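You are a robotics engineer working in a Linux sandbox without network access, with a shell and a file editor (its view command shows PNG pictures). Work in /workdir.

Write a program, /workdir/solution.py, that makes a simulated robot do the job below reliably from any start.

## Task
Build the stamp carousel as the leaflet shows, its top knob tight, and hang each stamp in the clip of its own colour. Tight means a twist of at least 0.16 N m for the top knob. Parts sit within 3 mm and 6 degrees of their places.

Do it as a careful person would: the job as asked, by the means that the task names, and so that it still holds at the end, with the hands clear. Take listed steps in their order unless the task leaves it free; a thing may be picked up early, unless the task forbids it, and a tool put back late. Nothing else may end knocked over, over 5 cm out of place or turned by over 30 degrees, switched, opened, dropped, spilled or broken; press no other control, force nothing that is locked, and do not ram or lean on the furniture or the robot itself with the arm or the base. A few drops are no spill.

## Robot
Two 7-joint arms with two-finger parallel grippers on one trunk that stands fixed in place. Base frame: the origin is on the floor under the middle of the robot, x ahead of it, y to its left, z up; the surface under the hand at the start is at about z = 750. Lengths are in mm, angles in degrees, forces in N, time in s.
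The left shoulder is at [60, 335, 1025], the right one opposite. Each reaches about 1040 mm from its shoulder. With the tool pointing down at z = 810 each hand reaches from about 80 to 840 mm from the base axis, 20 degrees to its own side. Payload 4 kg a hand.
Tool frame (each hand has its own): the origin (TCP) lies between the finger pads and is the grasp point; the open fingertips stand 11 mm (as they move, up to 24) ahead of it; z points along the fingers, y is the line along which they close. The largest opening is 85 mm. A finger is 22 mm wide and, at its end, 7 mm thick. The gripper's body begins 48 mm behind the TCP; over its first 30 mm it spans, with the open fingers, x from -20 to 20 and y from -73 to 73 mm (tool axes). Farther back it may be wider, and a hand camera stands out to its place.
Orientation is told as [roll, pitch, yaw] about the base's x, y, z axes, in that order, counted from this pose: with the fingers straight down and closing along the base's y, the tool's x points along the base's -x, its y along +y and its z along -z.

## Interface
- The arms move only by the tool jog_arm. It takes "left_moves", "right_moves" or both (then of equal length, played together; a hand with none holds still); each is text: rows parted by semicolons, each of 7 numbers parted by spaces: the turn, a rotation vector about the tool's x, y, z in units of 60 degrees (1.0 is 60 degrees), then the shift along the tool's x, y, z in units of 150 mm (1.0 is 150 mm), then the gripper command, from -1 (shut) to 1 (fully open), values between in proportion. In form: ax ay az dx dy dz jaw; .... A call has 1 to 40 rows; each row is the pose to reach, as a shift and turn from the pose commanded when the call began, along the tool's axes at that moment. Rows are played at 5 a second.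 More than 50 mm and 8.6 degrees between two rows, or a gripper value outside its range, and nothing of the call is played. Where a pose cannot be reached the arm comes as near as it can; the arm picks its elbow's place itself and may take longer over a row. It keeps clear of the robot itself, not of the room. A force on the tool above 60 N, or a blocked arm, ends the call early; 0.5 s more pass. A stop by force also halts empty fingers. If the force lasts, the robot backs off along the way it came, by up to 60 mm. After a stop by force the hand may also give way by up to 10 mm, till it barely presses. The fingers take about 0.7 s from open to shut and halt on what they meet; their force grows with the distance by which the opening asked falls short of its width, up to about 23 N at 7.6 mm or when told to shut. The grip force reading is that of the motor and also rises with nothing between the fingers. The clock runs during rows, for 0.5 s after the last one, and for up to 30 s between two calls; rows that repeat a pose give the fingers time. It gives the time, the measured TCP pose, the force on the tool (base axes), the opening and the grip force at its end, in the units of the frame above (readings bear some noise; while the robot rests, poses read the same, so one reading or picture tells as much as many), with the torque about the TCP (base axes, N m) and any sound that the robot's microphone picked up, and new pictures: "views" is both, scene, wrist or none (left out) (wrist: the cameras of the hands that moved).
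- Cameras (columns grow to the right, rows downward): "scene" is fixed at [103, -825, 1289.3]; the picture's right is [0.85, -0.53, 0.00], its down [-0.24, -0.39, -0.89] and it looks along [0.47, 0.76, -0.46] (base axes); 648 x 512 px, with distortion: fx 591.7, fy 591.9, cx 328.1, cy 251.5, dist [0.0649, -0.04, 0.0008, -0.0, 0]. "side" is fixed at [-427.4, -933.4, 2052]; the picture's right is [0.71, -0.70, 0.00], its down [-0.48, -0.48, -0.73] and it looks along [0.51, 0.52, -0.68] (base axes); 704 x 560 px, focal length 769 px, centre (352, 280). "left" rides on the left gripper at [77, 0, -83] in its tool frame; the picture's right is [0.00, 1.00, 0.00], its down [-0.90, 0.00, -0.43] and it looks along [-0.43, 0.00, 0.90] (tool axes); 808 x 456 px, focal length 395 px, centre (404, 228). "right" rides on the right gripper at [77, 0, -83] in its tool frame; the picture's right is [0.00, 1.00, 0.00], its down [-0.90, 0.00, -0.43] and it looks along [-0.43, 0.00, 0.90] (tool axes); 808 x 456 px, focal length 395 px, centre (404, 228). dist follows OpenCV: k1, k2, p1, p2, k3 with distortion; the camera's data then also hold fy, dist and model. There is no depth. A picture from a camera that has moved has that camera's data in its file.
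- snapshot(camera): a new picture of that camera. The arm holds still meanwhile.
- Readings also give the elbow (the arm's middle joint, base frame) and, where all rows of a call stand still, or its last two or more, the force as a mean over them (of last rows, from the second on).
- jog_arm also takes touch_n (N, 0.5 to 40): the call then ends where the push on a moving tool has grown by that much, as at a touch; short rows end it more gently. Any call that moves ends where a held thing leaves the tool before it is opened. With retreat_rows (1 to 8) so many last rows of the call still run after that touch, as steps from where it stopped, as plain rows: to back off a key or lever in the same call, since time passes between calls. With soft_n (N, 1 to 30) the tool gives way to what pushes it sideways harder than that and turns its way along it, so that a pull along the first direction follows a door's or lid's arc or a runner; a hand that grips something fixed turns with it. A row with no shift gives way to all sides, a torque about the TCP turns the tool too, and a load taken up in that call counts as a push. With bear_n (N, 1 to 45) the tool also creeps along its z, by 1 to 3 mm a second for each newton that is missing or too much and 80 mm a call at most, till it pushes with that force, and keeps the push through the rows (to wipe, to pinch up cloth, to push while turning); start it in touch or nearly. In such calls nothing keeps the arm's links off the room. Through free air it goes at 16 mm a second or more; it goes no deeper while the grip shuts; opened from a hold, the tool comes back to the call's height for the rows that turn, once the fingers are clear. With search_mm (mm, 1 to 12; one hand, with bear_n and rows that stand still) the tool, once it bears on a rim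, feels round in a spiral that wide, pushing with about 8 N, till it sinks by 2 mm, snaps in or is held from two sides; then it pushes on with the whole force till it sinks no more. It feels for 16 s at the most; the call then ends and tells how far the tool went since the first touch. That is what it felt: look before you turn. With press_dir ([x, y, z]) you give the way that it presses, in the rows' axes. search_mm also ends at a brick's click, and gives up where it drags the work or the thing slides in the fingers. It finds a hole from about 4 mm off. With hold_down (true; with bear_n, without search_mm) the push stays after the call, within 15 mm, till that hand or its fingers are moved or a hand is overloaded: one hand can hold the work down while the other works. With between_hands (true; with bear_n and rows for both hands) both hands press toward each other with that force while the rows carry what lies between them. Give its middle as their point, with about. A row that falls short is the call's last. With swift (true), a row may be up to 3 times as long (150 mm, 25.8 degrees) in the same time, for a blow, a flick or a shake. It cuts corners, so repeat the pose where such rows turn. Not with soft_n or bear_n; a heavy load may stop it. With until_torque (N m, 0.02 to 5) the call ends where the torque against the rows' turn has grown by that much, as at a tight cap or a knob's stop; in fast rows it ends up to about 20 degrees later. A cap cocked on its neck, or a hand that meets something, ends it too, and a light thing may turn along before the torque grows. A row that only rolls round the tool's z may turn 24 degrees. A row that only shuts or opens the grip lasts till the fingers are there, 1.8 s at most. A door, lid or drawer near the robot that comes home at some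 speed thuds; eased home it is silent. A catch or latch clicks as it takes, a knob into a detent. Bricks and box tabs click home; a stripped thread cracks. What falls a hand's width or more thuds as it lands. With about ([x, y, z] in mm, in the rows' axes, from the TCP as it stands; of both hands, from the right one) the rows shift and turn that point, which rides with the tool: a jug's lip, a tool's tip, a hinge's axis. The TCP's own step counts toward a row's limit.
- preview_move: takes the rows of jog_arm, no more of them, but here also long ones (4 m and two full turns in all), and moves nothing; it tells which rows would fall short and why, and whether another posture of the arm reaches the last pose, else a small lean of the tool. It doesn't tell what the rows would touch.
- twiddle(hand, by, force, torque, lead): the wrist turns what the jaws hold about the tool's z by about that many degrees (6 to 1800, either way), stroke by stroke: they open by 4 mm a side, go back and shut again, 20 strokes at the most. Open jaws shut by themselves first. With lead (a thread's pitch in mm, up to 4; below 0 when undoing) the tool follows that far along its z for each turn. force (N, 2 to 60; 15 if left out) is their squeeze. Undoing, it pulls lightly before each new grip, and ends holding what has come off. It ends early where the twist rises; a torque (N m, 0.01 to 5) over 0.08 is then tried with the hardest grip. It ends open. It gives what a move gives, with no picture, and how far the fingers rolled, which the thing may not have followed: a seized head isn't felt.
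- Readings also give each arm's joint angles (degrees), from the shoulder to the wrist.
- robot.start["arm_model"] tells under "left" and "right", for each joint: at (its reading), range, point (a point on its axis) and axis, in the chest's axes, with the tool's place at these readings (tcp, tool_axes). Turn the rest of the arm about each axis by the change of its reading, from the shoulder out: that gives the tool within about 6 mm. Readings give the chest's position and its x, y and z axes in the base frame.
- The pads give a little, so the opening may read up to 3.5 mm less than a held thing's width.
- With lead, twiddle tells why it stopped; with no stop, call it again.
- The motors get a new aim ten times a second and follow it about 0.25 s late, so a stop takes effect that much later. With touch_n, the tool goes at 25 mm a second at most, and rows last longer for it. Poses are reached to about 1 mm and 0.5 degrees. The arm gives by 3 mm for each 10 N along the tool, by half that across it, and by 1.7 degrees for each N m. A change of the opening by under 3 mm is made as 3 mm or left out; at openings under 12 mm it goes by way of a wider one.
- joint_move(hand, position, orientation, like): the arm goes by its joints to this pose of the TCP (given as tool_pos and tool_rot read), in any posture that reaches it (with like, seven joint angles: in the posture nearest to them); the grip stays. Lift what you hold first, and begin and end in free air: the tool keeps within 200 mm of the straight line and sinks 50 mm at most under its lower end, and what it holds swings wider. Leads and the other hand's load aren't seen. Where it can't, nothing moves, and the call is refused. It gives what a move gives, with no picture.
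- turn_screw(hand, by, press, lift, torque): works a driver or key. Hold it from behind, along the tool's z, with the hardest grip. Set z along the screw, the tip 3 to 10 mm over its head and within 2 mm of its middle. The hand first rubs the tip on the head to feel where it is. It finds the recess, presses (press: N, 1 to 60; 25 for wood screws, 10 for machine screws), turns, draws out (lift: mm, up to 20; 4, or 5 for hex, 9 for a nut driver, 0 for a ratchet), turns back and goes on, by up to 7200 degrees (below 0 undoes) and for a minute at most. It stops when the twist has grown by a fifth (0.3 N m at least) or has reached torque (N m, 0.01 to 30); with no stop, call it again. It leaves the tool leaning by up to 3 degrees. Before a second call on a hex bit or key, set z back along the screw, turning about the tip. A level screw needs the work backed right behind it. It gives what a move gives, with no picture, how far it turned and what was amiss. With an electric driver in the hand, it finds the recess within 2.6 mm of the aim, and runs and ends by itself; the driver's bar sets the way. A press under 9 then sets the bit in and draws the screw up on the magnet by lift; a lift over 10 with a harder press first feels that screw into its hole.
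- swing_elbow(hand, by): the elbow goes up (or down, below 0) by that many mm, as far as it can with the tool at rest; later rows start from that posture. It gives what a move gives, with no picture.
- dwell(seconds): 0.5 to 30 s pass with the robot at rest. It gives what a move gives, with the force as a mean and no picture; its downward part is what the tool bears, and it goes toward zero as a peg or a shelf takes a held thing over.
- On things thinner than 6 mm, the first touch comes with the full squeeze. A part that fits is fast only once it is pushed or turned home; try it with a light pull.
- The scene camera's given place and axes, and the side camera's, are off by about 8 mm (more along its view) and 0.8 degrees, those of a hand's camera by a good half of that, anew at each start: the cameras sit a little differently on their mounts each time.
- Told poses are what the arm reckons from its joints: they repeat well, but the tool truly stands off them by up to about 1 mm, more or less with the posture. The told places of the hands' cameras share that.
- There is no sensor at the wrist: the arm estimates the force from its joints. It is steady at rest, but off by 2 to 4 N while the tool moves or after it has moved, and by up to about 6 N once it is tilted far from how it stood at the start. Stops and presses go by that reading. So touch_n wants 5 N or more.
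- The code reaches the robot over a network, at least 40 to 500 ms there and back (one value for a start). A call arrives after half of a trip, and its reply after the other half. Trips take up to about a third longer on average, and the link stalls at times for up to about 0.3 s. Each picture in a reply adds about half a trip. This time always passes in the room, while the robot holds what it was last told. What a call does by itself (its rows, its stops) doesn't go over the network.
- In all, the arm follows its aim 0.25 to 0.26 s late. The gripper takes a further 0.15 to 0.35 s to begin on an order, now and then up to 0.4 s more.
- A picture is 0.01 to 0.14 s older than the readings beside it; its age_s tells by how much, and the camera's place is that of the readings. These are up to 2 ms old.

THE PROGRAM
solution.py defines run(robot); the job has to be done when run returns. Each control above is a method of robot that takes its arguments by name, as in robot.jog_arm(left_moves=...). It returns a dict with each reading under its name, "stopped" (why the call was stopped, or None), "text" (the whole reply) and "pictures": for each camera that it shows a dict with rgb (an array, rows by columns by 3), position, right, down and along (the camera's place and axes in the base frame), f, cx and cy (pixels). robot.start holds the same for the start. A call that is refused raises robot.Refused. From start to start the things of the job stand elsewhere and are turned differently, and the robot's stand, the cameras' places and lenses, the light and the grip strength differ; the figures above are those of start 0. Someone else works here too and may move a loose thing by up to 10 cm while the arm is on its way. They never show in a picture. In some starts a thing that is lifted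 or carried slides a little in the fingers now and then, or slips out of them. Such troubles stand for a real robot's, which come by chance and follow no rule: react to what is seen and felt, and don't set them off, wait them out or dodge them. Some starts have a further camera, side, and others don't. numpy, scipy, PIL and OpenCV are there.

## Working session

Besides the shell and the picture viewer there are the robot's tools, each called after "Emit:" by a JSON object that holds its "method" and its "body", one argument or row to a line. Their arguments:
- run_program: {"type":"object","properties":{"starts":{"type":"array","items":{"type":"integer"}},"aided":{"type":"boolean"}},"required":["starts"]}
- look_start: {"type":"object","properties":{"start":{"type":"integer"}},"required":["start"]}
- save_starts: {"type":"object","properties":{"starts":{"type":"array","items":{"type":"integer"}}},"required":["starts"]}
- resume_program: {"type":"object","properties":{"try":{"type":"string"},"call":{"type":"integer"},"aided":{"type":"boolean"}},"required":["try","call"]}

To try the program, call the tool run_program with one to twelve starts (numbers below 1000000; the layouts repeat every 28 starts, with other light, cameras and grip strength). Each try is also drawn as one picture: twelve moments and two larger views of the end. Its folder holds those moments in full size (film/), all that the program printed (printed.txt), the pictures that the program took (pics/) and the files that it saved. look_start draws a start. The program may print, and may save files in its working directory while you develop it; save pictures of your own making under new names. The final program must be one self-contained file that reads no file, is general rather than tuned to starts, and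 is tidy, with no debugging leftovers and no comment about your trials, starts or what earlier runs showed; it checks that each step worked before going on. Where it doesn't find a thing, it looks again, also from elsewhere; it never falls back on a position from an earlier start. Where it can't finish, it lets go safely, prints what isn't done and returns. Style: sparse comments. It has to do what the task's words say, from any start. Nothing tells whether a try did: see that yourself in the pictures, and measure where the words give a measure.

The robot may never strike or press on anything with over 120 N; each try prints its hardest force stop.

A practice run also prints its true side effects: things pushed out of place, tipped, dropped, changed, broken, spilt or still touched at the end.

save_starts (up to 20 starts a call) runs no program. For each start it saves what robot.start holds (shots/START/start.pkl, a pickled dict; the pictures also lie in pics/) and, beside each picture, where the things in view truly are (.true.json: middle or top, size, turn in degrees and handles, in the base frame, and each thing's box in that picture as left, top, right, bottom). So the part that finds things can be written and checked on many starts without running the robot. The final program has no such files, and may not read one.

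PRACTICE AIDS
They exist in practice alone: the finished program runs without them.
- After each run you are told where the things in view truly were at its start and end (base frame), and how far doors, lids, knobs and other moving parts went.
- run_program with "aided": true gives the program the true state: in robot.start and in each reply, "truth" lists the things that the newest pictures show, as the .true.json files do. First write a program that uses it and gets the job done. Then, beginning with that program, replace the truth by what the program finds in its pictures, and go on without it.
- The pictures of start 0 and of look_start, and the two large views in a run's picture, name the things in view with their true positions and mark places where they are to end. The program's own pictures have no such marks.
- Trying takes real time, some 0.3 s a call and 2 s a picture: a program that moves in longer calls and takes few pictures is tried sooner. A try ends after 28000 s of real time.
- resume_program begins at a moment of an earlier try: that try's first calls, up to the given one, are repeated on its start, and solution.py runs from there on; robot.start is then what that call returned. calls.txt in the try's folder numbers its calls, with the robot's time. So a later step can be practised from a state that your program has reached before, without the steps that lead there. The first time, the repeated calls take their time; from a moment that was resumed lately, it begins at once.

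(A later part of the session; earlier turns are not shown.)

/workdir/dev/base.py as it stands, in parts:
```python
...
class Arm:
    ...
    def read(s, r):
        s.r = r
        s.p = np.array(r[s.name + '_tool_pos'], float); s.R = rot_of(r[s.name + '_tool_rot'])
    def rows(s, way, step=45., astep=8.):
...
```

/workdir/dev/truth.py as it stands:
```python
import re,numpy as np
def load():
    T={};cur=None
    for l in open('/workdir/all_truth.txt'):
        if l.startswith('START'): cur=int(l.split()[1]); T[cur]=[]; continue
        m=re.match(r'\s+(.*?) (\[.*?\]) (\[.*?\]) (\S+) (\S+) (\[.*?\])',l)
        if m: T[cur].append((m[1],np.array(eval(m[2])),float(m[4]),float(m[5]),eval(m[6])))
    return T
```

```bash
cd /workdir; mkdir -p src; cat > src/a_base.py <<'E'
"""Builds the stamp carousel and hangs the eight stamps in their clips."""
import math

import cv2
import numpy as np
from scipy.spatial.transform import Rotation

UP = np.array([0.0, 0.0, 1.0])
DOWN = np.diag([-1.0, 1.0, -1.0])
TABLE = 750.0
BOARD = 8.0


class Trouble(Exception):
    """A step could not be done."""


def unit(v):
    v = np.asarray(v, float)
    return v / np.maximum(np.linalg.norm(v, axis=-1, keepdims=True), 1e-9)


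def cross(a, b):
    return a[..., [1, 2, 0]] * b[..., [2, 0, 1]] - a[..., [2, 0, 1]] * b[..., [1, 2, 0]]


def turn(vector):
    """Rotation matrix of a rotation vector in degrees."""
    return cv2.Rodrigues(np.radians(np.asarray(vector, float)))[0]


def turn_of(R):
    return Rotation.from_matrix(R).as_rotvec(degrees=True)


def yawed(angle):
    return turn(UP * angle)


def heading(v):
    return math.degrees(math.atan2(v[1], v[0]))


def toward(angle):
    return yawed(angle)[:, 0]


def wrap(angle, period=360.0):
    return (angle + period / 2) % period - period / 2


def lean(R):
    return math.degrees(math.acos(np.clip(R[2, 2], -1, 1)))


def across(v):
    return math.hypot(v[0], v[1])


def shortest_turn(a, b):
    axis = cross(a, b)
    return turn(unit(axis) * math.degrees(math.atan2(np.linalg.norm(axis), a @ b)))


class Pose:
    def __init__(self, p=(0, 0, 0), R=np.eye(3)):
        self.p, self.R = np.array(p, float), np.array(R, float)

    def __matmul__(self, other):
        return Pose(self.p + self.R @ other.p, self.R @ other.R)

    def __call__(self, points):
        return self.p + np.asarray(points, float) @ self.R.T

    def __add__(self, shift):
        return Pose(self.p + shift, self.R)

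    def local(self, points):
        return (points - self.p) @ self.R

    def inverse(self):
        return Pose(-self.p @ self.R, self.R.T)

    def nudged(self, x):
        return Pose(self.p + x[:3], turn(x[3:6]) @ self.R)

    def offset(self, other):
        return np.r_[other.p - self.p, turn_of(other.R @ self.R.T)]

    def path(self, other, step=45.0, swing=8.0):
        x = self.offset(other)
        n = max(1, math.ceil(max(np.linalg.norm(x[:3]) / step, np.linalg.norm(x[3:]) / swing)))
        return [self.nudged(x * k / n) for k in range(1, n + 1)]


def hand_down(camera_side, tilt=0.0):
    """Tool axes with the camera toward that heading; a tilt raises the camera."""
    return yawed(camera_side + 180) @ turn([0, tilt, 0]) @ DOWN
E
cat > src/c_chain.py <<'E'


class Chain:
    """Kinematics of one arm."""

    def __init__(self, model, chest):
        self.zero = np.array(model["at"], float)
        self.low, self.high = np.array(model["range"], float).T
        self.axes = unit(np.array(model["axis"]) @ chest.R.T)
        self.points = chest(model["point"])
        self.tool = chest @ Pose(model["tcp"], np.array(model["tool_axes"]).T)
        self.skew = np.array([cross(np.eye(3), a) for a in self.axes])
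        self.skew2 = self.skew @ self.skew
        self.shoulder = self.points[1]

    def forward(self, q):
        """Tool pose, Jacobian and joint places."""
        a = np.radians(q - self.zero)[:, None, None]
        turns = np.eye(3) + np.sin(a) * self.skew + (1 - np.cos(a)) * self.skew2
        shifts = self.points - (turns @ self.points[..., None])[..., 0]
        R, t = np.empty((8, 3, 3)), np.zeros((8, 3))
        R[0] = np.eye(3)
        for k in range(7):
            t[k + 1] = t[k] + R[k] @ shifts[k]
            R[k + 1] = R[k] @ turns[k]
        axes = (R[:7] @ self.axes[..., None])[..., 0]
        joints = (R[:7] @ self.points[..., None])[..., 0] + t[:7]
        tool = Pose(t[7], R[7]) @ self.tool
        return tool, np.vstack([cross(axes, tool.p - joints).T * math.pi / 180, axes.T]), joints

    def follow(self, q, goal, swivel=None, steps=6):
        """Least-motion inverse kinematics; with swivel, the third joint is held there."""
        q, free = q.copy(), np.ones(7)
        if swivel is not None:
            q[2], free[2] = swivel, 0
        for _ in range(steps):
            tool, J, _ = self.forward(q)
            error = np.r_[goal.p - tool.p, np.degrees(cv2.Rodrigues(goal.R @ tool.R.T)[0][:, 0])]
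            if abs(error).max() < 0.2:
                return q
            J = J * free
            step = J.T @ np.linalg.solve(J @ J.T + 1e-4 * np.eye(6), error)
            q += step * min(1, 35 / max(abs(step).max(), 1e-6))
        return None

    def margin(self, q):
        """Degrees left to the nearest joint stop or singular posture."""
        return min((q - self.low).min(), (self.high - q).min(), q[3] - 10, abs(q[5]) - 8)

    def postures(self, goal, swivels):
        found = []
        for swivel in swivels:
            q = np.array([0, 35, swivel, 90, 0, 55, 0.0])
            wrist = goal.p - 310 * goal.R[:, 2]
            start = self.forward(q)[0]
            q = self.follow(q, Pose(wrist - 310 * UP, start.R), swivel, 14)
            if q is None:
                continue
            spin = turn_of(self.forward(q)[0].R.T @ shortest_turn(goal.R[:, 2], -UP) @ goal.R)[2]
            q[6] += spin * np.sign(self.axes[6] @ self.tool.R[:, 2])
            q = self.follow(q, goal, swivel, 20)
            if q is None:
                continue
            for option in (wrap(q), wrap(np.r_[q[:4], q[4] + 180, -q[5], q[6] + 180])):
                option = self.follow(option, goal, swivel)
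                if option is not None and self.margin(option) > 4:
                    found.append(option)
        return found
E
cat > dev/t_chain.py <<'E'
import pickle,time
exec(open('src/a_base.py').read()); exec(open('src/c_chain.py').read())
d=pickle.load(open('shots/0/start.pkl','rb'))
chest=Pose(d['chest position'],np.array(d['chest axes']).T)
np.set_printoptions(precision=1,suppress=True,linewidth=150)
for h,s in(('left',1),('right',-1)):
    c=Chain(d['arm_model'][h],chest)
    print(c.forward(c.zero)[0].p, d[h+'_tool_pos'])
    for p,side,tilt in(((500,250*s,970),180,0),((500,250*s,970),90,0),((500,250*s,970),0,0),((240,200*s,800),-90,0),((500,200*s,780),0,55),((500,200*s,780),180,55),((500,200*s,780),90,55),((500,200*s,780),-90,55),((300,200*s,780),0,45),((680,0,800),0,45)):
        t=time.time(); g=Pose(p,hand_down(side*s,tilt)); Q=c.postures(g,(0,-35,35)); t=time.time()-t
        print(h,p,side,tilt,'z',g.R[:,2],'%.0fms'%(t*1e3))
        for q in Q:
            if s>0 and q[5]>0: print('     ',q,c.forward(q)[2][3])
E
python dev/t_chain.py
```

```text
[ 479.3  255.3 1074. ] [479.3, 254.9, 1074.1]
left (500, 250, 970) 180 0 z [ 0.  0. -1.] 4ms
      [ 10.2  22.7   0.   92.3   0.   64.9 169.8] [ 220.9  306.8 1412.7]
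      [-13.3  27.  -35.   91.4  16.4  66.9 154.7] [ 240.7  379.6 1401.4]
left (500, 250, 970) 90 0 z [ 0.  0. -1.] 3ms
      [  10.2   22.7    0.    92.3    0.    64.9 -100.2] [ 220.9  306.8 1412.7]
      [ -13.3   27.   -35.    91.4   16.4   66.9 -115.3] [ 240.8  379.6 1401.4]
      [ 34.2  24.8  35.   93.3 -15.2  66.8 -85.6] [ 212.2  234.6 1405.1]
left (500, 250, 970) 0 0 z [ 0.  0. -1.] 3ms
      [ 10.2  22.7   0.   92.3   0.   64.9 -10.2] [ 220.9  306.8 1412.7]
      [-13.3  27.  -35.   91.4  16.4  66.9 -25.3] [ 240.8  379.6 1401.4]
      [ 34.2  24.8  35.   93.3 -15.2  66.7   4.4] [ 212.2  234.6 1405.1]
left (240, 200, 800) -90 0 z [ 0.  0. -1.] 4ms
left (500, 200, 780) 0 55 z [ 0.8 -0.  -0.6] 5ms
left (500, 200, 780) 180 55 z [-0.8  0.  -0.6] 4ms
left (500, 200, 780) 90 55 z [ 0.   0.8 -0.6] 4ms
      [  40.9   65.5    0.    74.7   38.4   84.5 -150.9] [ 352.5   83.3 1199.1]
      [  23.9   71.6  -35.    73.8   62.1  101.9 -165.4] [ 426.3  174.6 1161. ]
      [  58.6   69.6   35.    75.7   10.8   75.  -130.1] [ 271.6   -4.  1167.9]
left (500, 200, 780) -90 55 z [-0.  -0.8 -0.6] 4ms
      [-15.8  57.    0.  103.8 -63.1  62.1 158.9] [ 397.7  431.4 1254.1]
      [-38.1  64.3 -35.  102.8 -32.9  41.1 135.4] [ 352.7  568.5 1210.4]
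      [  7.   62.1  35.  104.6 -79.8  88.1 167.7] [ 431.5  291.4 1218.1]
left (300, 200, 780) 0 45 z [ 0.7 -0.  -0.7] 5ms
left (680, 0, 800) 0 45 z [ 0.7 -0.  -0.7] 4ms
      [  39.3   53.4    0.    91.2   94.6   26.7 -125.3] [ 324.6  120.1 1275.3]
      [  19.3   59.8  -35.    90.3  107.    50.2 -118.3] [ 403.5  216.7 1239.2]
[ 431.4 -158.9 1092.8] [431.8, -158.9, 1092.8]
right (500, -250, 970) 180 0 z [ 0.  0. -1.] 3ms
right (500, -250, 970) 90 0 z [ 0.  0. -1.] 3ms
right (500, -250, 970) 0 0 z [ 0.  0. -1.] 3ms
right (240, -200, 800) -90 0 z [ 0.  0. -1.] 4ms
right (500, -200, 780) 0 55 z [ 0.8 -0.  -0.6] 5ms
right (500, -200, 780) 180 55 z [-0.8  0.  -0.6] 4ms
right (500, -200, 780) 90 55 z [-0.  -0.8 -0.6] 4ms
right (500, -200, 780) -90 55 z [ 0.   0.8 -0.6] 4ms
right (300, -200, 780) 0 45 z [ 0.7 -0.  -0.7] 5ms
right (680, 0, 800) 0 45 z [ 0.7 -0.  -0.7] 4ms
```

```bash
cd /workdir; python - <<'E'
s=open('src/c_chain.py').read()
s=s[:s.index('    def postures')]+'''    def postures(self, goal, swivels):
        """Joint angles that reach the pose, for each swivel and either bend of the wrist."""
        wrist, found = goal(self.wrist), []
        for swivel in swivels:
            q = np.array([0, 35, swivel, 90, 0, 0, 0.0])
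            for _ in range(14):
                tool, J, joints = self.forward(q)
                error = wrist - joints[5]
                if abs(error).max() < 0.5:
                    break
                K = cross(J[3:].T, joints[5] - joints)[[0, 1, 3]].T * math.pi / 180
                step = K.T @ np.linalg.solve(K @ K.T + 1e-3 * np.eye(3), error)
                q[[0, 1, 3]] += step * min(1, 35 / abs(step).max())
            else:
                continue
            z, aim, roll, pitch = tool.R[:, 2], goal.R[:, 2], J[3:, 4], J[3:, 5]
            way = cross(pitch, z)
            q[4] = math.degrees(math.atan2(cross(roll, way) @ aim, way @ aim))
            q[5] = math.degrees(math.acos(np.clip(z @ aim, -1, 1)))
            tool, J, _ = self.forward(q)
            q[6] = turn_of(goal.R @ tool.R.T) @ J[3:, 6]
            for option in (wrap(q), wrap(q * [1, 1, 1, 1, 1, -1, 1] + [0, 0, 0, 0, 180, 0, 180])):
                if self.margin(option) > 2:
                    found.append(option)
        return found
'''
s=s.replace("        self.shoulder = self.points[1]\n","        self.shoulder, self.wrist = self.points[1], self.tool.local(self.points[5])\n")
s=s.replace('''    def follow(self, q, goal, swivel=None, steps=6):
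        """Least-motion inverse kinematics; with swivel, the third joint is held there."""
        q, free = q.copy(), np.ones(7)
        if swivel is not None:
            q[2], free[2] = swivel, 0
        for _ in range(steps):
''','''    def follow(self, q, goal):
        """Least-motion inverse kinematics, as the robot does it for rows."""
        q = q.copy()
        for _ in range(6):
''').replace("            J = J * free\n","").replace("q += step * min(1, 35 / max(abs(step).max(), 1e-6))","q += step")
open('src/c_chain.py','w').write(s)
s=open('dev/t_chain.py').read().replace("if s>0 and q[5]>0: print('     ',q,c.forward(q)[2][3])","if s>0 and (q[5]>0 or tilt): print('     ',q,c.forward(q)[2][3],abs(c.forward(q)[0].offset(g)).max().round(2))").replace("print(h,p","s>0 and print(h,p")
open('dev/t_chain.py','w').write(s)
E
python dev/t_chain.py; python - <<'E'
import sys; sys.path.insert(0,'/workdir/dev')
from truth import *
o=[]
for s,L in load().items():
    for x in L:
        if 'board' in x[0]: continue
        o.append((round(min(np.hypot(x[1][0]-60,x[1][1]-335),np.hypot(x[1][0]-60,x[1][1]+335))),s,x[0],x[3]))
o.sort(); print(o[:12]); print([a for a in o if 'foot' not in a[2]][-6:])
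E
```

```text
[ 479.3  255.3 1074. ] [479.3, 254.9, 1074.1]
left (500, 250, 970) 180 0 z [ 0.  0. -1.] 2ms
      [ 10.2  22.7   0.   92.4   0.   64.9 169.8] [ 220.6  306.8 1412.9] 0.42
      [-13.4  26.9 -35.   91.5  16.4  66.8 154.8] [ 240.5  379.8 1401.5] 0.33
left (500, 250, 970) 90 0 z [ 0.  0. -1.] 1ms
      [  10.2   22.7    0.    92.3    0.    64.9 -100.2] [ 220.8  306.7 1412.7] 0.46
      [ -13.3   27.   -35.    91.4   16.4   66.8 -115.3] [ 240.8  379.7 1401.4] 0.1
      [ 34.2  24.8  35.   93.2 -15.2  66.8 -85.6] [ 212.4  234.5 1405. ] 0.19
left (500, 250, 970) 0 0 z [ 0.  0. -1.] 1ms
      [ 10.2  22.7   0.   92.4   0.   64.9 -10.3] [ 220.6  306.6 1412.8] 0.66
      [-13.3  26.9 -35.   91.5  16.4  66.8 -25.3] [ 240.7  379.6 1401.4] 0.24
      [ 34.2  24.8  35.   93.3 -15.2  66.8   4.3] [ 212.1  234.5 1405.1] 0.34
left (240, 200, 800) -90 0 z [ 0.  0. -1.] 2ms
left (500, 200, 780) 0 55 z [ 0.8 -0.  -0.6] 2ms
left (500, 200, 780) 180 55 z [-0.8  0.  -0.6] 2ms
left (500, 200, 780) 90 55 z [ 0.   0.8 -0.6] 2ms
      [  40.9   65.5    0.    74.7   38.4   84.4 -150.9] [ 352.6   83.3 1199. ] 0.19
      [  40.9   65.5    0.    74.7 -141.6  -84.4   29.1] [ 352.6   83.3 1199. ] 0.58
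      [  23.9   71.6  -35.    73.8   62.2  101.9 -165.5] [ 426.3  174.6 1160.8] 0.21
      [  23.9   71.6  -35.    73.8 -117.8 -101.9   14.5] [ 426.3  174.6 1160.8] 0.62
      [  58.6   69.6   35.    75.6   10.8   75.  -130. ] [ 271.7   -4.1 1167.6] 0.18
      [  58.6   69.6   35.    75.6 -169.2  -75.    50. ] [ 271.7   -4.1 1167.6] 0.47
left (500, 200, 780) -90 55 z [-0.  -0.8 -0.6] 1ms
      [-15.8  57.    0.  103.7 -63.1  62.1 158.9] [ 397.7  431.4 1254.1] 0.14
      [-15.8  57.    0.  103.7 116.9 -62.1 -21.1] [ 397.7  431.4 1254.1] 0.63
      [-38.1  64.3 -35.  102.8 -32.9  41.1 135.4] [ 352.7  568.4 1210.5] 0.07
      [-38.1  64.3 -35.  102.8 147.1 -41.1 -44.6] [ 352.7  568.4 1210.5] 0.58
      [  6.9  62.1  35.  104.6 -79.7  88.1 167.7] [ 431.4  291.6 1218.3] 0.21
      [  6.9  62.1  35.  104.6 100.3 -88.1 -12.3] [ 431.4  291.6 1218.3] 0.68
left (300, 200, 780) 0 45 z [ 0.7 -0.  -0.7] 3ms
left (680, 0, 800) 0 45 z [ 0.7 -0.  -0.7] 2ms
      [  39.3   53.5    0.    91.2   94.7   26.7 -125.4] [ 324.7  120.1 1275.2] 0.24
      [ 39.3  53.5   0.   91.2 -85.3 -26.7  54.6] [ 324.7  120.1 1275.2] 0.29
      [  19.3   59.9  -35.    90.3  107.1   50.2 -118.4] [ 403.6  216.6 1239.1] 0.31
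      [ 19.3  59.9 -35.   90.3 -72.9 -50.2  61.6] [ 403.6  216.6 1239.1] 0.25
[ 431.4 -158.9 1092.8] [431.8, -158.9, 1092.8]
[(179, 19, 'green handled stamp', 87.0), (203, 5, 'orange handled stamp', 0.0), (208, 5, 'yellow handled stamp', 13.0), (214, 18, 'red handled stamp', 13.0), (221, 21, 'top knob', 0.0), (235, 2, 'pink handled stamp', 0.0), (235, 22, 'purple handled stamp', 92.0), (236, 4, 'red handled stamp', 87.0), (236, 13, 'red handled stamp', 87.0), (236, 15, 'orange handled stamp', 92.0), (238, 18, 'orange handled stamp', 92.0), (239, 21, 'blue handled stamp', 11.0)]
[(648, 27, 'teal handled stamp', 92.0), (655, 14, 'green handled stamp', 87.0), (672, 12, 'purple handled stamp', 0.0), (674, 25, 'blue handled stamp', 87.0), (714, 5, 'leaflet', 0.0), (721, 13, 'leaflet', 0.0)]
```

```bash
cd /workdir; cat > dev/x_arm0.py <<'E'

import pickle
MOUNT = Pose((77, 0, -82.7), Rotation.from_euler("xyz", [-25.48, 0, 90], degrees=True).as_matrix())
def campose(c):
    u,_,vt=np.linalg.svd(np.array([c['right'],c['down'],c['along']]).T); return Pose(c['position'],u@vt)
np.set_printoptions(precision=2,suppress=True,linewidth=170)
class Arm:
    def __init__(self, robot, name):
        self.robot, self.name = robot, name
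        self.side = 1 if name == "left" else -1
        s = robot.start
        self.chain = Chain(s["arm_model"][name], Pose(s["chest position"], np.array(s["chest axes"]).T))
        self.note(s); self.aim = self.tool; self.opening = 85.
    def note(self, r):
        self.r = r; get = lambda k: np.array(r[self.name + "_" + k], float)
        self.q = get("joint angles"); self.width = float(get("grip_width")); self.force = get("ft_force"); self.moment = get("moment")
        self.tool = Pose(get("tool_pos"), Rotation.from_euler("xyz", get("tool_rot"), degrees=True).as_matrix() @ DOWN)
    def jog(self, goal, opening=None, step=45., swing=8., still=0, **kw):
        if opening is not None: self.opening = opening
        poses = self.aim.path(goal, step, swing) + [goal] * still
        inv = self.aim.inverse()
        rows = ";".join(" ".join("%.5f" % v for v in [*turn_of((inv @ p).R) / 60, *(inv @ p).p / 150, self.opening / 42.5 - 1]) for p in poses)
        r = self.robot.jog_arm(**{self.name + "_moves": rows}, **kw); self.note(r)
        self.aim = self.tool if r["stopped"] else goal
        return r
    def best(self, goal):
        Q = [q for q in self.chain.postures(goal, (0, -15, 15, -30, 30)) if q[5] > 0]
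        return min(Q, key=lambda q: abs(q[2]) + 3 * max(0, 15 - self.chain.margin(q)))
    def jump(self, goal, q=None):
        if q is None: q = self.best(goal)
        t = self.r["time"]; q0 = self.q
        r = self.robot.joint_move(hand=self.name, position=goal.p.tolist(), orientation=Rotation.from_matrix(goal.R @ DOWN).as_euler("xyz", degrees=True).tolist(), like=q.tolist())
        self.note(r); self.aim = goal
        print(self.name, "jump dt %.1f dq %.0f" % (r["time"] - t, abs(q - q0).max()), "err", self.q - q, r["stopped"])
    def snap(self):
        c = self.robot.snapshot(camera=self.name)["pictures"][self.name]
        self.seen = campose(c) @ MOUNT.inverse()
        return c
E
cat > dev/x_survey.py <<'E'

def run(robot):
    f = np.array([t for t in robot.start["truth"] if t["name"] == "carousel foot"][0]["centre"])
    log = [(h, robot.start["pictures"][h], 85.1) for h in ("left", "right")]
    for h in ("left", "right"):
        a = Arm(robot, h); s = a.side
        for dx, dy, side in ((-300, 250, 180), (-130, 250, 180), (-60, 40, -90), (-60, 230, -90), (130, 250, 0), (-60, 420, 90)):
            p = np.array([f[0] + dx, f[1] + s * dy, 975]) - 77 * toward(side * s)
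            d = (p - a.chain.shoulder) * [1, 1, 0]; p += unit(d) * (np.clip(across(d), 230, 640) - across(d))
            g = Pose(p, hand_down(side * s))
            try: a.jump(g)
            except robot.Refused as e: print("refused", e); continue
            log.append((h, a.snap(), a.width)); print("    told", g.offset(a.tool), "cam", g.offset(a.seen))
        try: a.jump(Pose((330, s * 360, 1060), hand_down(0)))
        except robot.Refused as e: print("refused", e)
    pickle.dump(log, open("log.pkl", "wb"))
E
cat src/a_base.py src/c_chain.py dev/x_arm0.py dev/x_survey.py > solution.py
```

```text
(no output)
```

Emit:
{"method": "run_program", "body": {
  "starts": [0],
  "aided": true
}}

```text
start 0: the program ran to its end; ended at 57 s after 26 calls; force stops 0; side effects: none; picture: runs/006_start0/film.png
truly, at the start (base frame, mm): carousel foot middle [591.0, -53.0, 834.0], turned -104.0 degrees; spindle sleeve middle [358.0, 211.0, 776.0], turned -99.0 degrees; large clip wheel middle [656.0, 271.0, 765.0], turned -111.0 degrees; red handled stamp middle [403.0, 318.0, 788.0], turned -106.0 degrees; yellow handled stamp middle [466.0, 284.0, 788.0], turned -93.0 degrees; green handled stamp middle [339.0, 191.0, 763.0], turned 57.0 degrees; blue handled stamp middle [513.0, 262.0, 788.0], turned 92.0 degrees; spindle sleeve middle [602.0, -256.0, 784.0], turned 86.0 degrees; small clip wheel middle [487.0, -371.0, 766.0], turned -22.0 degrees; pink handled stamp middle [615.0, -180.0, 762.0], turned 169.0 degrees; orange handled stamp middle [383.0, -220.0, 783.0], turned 172.0 degrees; teal handled stamp middle [393.0, -339.0, 783.0], turned 130.0 degrees; purple handled stamp middle [431.0, -196.0, 775.0], turned -89.0 degrees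; top knob middle [566.0, -176.0, 765.0], turned -19.0 degrees; large stamp board middle [508.0, 241.0, 754.0], turned -87.0 degrees; small stamp board middle [503.0, -324.0, 754.0], turned -94.0 degrees
truly, at the end (base frame, mm): carousel foot middle [591.0, -53.0, 834.0], turned -104.0 degrees; spindle sleeve middle [358.0, 211.0, 776.0], turned -99.0 degrees; large clip wheel middle [656.0, 271.0, 765.0], turned -111.0 degrees; red handled stamp middle [403.0, 318.0, 788.0], turned -106.0 degrees; yellow handled stamp middle [466.0, 284.0, 788.0], turned -93.0 degrees; green handled stamp middle [339.0, 191.0, 763.0], turned 57.0 degrees; blue handled stamp middle [513.0, 262.0, 788.0], turned 92.0 degrees; spindle sleeve middle [602.0, -256.0, 784.0], turned 86.0 degrees; small clip wheel middle [487.0, -371.0, 766.0], turned -22.0 degrees; pink handled stamp middle [615.0, -180.0, 762.0], turned 169.0 degrees; orange handled stamp middle [383.0, -220.0, 783.0], turned 172.0 degrees; teal handled stamp middle [393.0, -339.0, 783.0], turned 130.0 degrees; purple handled stamp middle [431.0, -196.0, 775.0], turned -89.0 degrees; top knob middle [566.0, -176.0, 765.0], turned -19.0 degrees; small stamp board middle [503.0, -324.0, 754.0], turned -94.0 degrees; large stamp board middle [508.0, 241.0, 754.0], turned -87.0 degrees
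left jump dt 2.1 dq 29 err [-2.2  -0.09 -2.5   0.06  0.5  -0.07 -0.59] None
    told [-0.1  0.2  0.1  0.  -0.1  0.1] cam [ 0.38  0.59  0.06 -0.07 -0.2   0.14]
left jump dt 2.2 dq 30 err [-1.1   0.05 -1.7  -0.04  0.9  -0.02 -0.79] None
    told [ 0.4  0.2 -0.5  0.   0.   0.1] cam [ 0.82  0.29 -0.99 -0.06 -0.08  0.13]
left jump dt 6.2 dq 103 err [-0.45  0.13 -0.9  -0.23  0.7   0.4  -0.54] None
    told [-0.6 -0.2  0.2  0.2  0.2  0. ] cam [-0.25  0.25 -0.47  0.17  0.1   0.08]
left jump dt 2.0 dq 21 err [-0.56 -0.06 -0.8  -0.09  0.4   0.04 -0.33] None
    told [-0.4  0.3  0.4  0.   0.  -0. ] cam [ 0.2   0.73 -0.47  0.02 -0.06  0.06]
left jump dt 5.7 dq 93 err [ 0.04  0.13  0.4  -0.06 -0.51  0.12  0.26] None
    told [-0.3 -0.2 -0.6 -0.1  0.2  0.1] cam [-0.15  0.   -1.17 -0.2   0.17  0.16]
left jump dt 5.0 dq 82 err [ 1.16 -0.28  2.1   0.44 -1.1  -0.27  1.04] None
    told [-0.2  0.3 -0.1 -0.2 -0.2  0. ] cam [ 0.19  0.31 -0.23 -0.2  -0.23  0.04]
left jump dt 6.1 dq 100 err [-1.32 -0.14 -1.1   0.12 -0.   -0.19  0.33] None
right jump dt 31.5 dq 33 err [ 0.17 -0.1   0.3   0.19 -0.09 -0.06 -0.03] None
    told [-0.5 -0.2 -0.3  0.   0.  -0.2] cam [ 0.09  0.12 -0.01 -0.04 -0.07 -0.17]
right jump dt 2.2 dq 30 err [-0.35  0.1  -0.8   0.05  0.58 -0.04 -0.47] None
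    told [ 0.2  0.2 -0.3 -0.1 -0.1 -0. ] cam [ 0.47  0.65 -0.35 -0.13 -0.19  0.1 ]
right jump dt 5.6 dq 92 err [-0.29  0.03 -0.8  -0.12  0.71  0.1  -0.41] None
    told [-0.2 -0.2  0.3 -0.3 -0.   0.2] cam [ 0.32 -0.2   0.07 -0.35 -0.09  0.29]
right jump dt 2.0 dq 23 err [ 0.23 -0.13  0.5   0.2  -0.19 -0.17  0.27] None
    told [-0.7 -0.5  0.3 -0.  -0.1  0. ] cam [-0.08 -0.11  0.5  -0.08 -0.15  0.08]
right jump dt 5.7 dq 97 err [ 0.07 -0.04  0.2   0.   -0.29 -0.06  0.43] None
    told [-0.1  0.4  0.   0.1  0.   0.2] cam [ 0.15  0.6  -0.05  0.07 -0.04  0.29]
right jump dt 4.8 dq 80 err [ 1.13 -0.22  1.8   0.28 -0.89 -0.26  0.77] None
    told [ 0.2  0.3  0.4  0.1 -0.2 -0. ] cam [ 0.41  0.83  0.23  0.02 -0.28  0.07]
right jump dt 5.3 dq 88 err [-2.41 -0.02 -2.1  -0.09 -0.19  0.12  0.21] None
```

```bash
cd /workdir; python -c "
import cv2,numpy as np,pickle
L=pickle.load(open('runs/006_start0/log.pkl','rb'))
a=[cv2.resize(c['rgb'][...,::-1],None,fx=.62,fy=.62,interpolation=cv2.INTER_AREA) for h,c,w in L[2:]]
cv2.imwrite('tmp/a.png',np.vstack([np.hstack(a[i:i+3]) for i in (0,3,6,9)]))"
```

```text
(no output)
```

View /workdir/tmp/a.png

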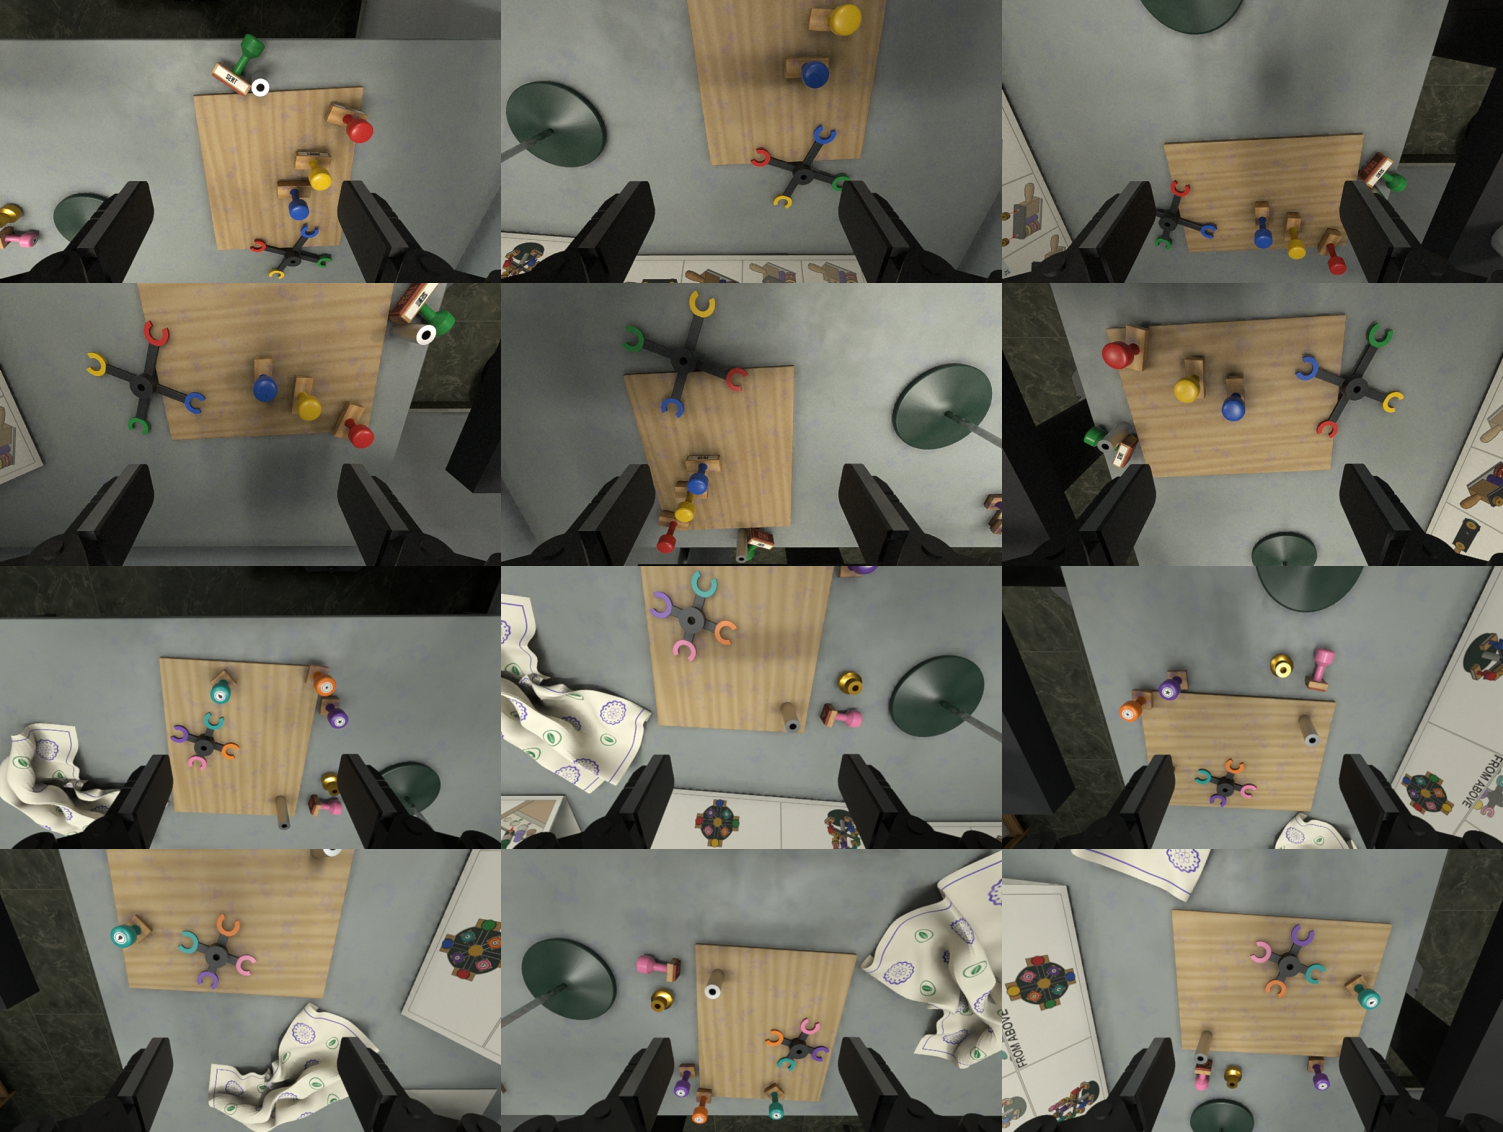

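```bash
cd /workdir; sed -i 's/^        print(self.name, "jump dt.*$//' dev/x_arm0.py; sed -i 's/; print("    told".*$//; s/(-130, 250, 180)/(-170, 250, 180)/; s/(-60, 230, -90)/(-80, 200, -90)/; s/(-60, 420, 90)/(-80, 420, 90)/; s/(-60, 40, -90)/(-80, 40, -90)/' dev/x_survey.py; cat src/a_base.py src/c_chain.py dev/x_arm0.py dev/x_survey.py > solution.py; df -h /workdir | tail -1
```

```text
/dev/vda        252G  1.7G   80G   3% /
```

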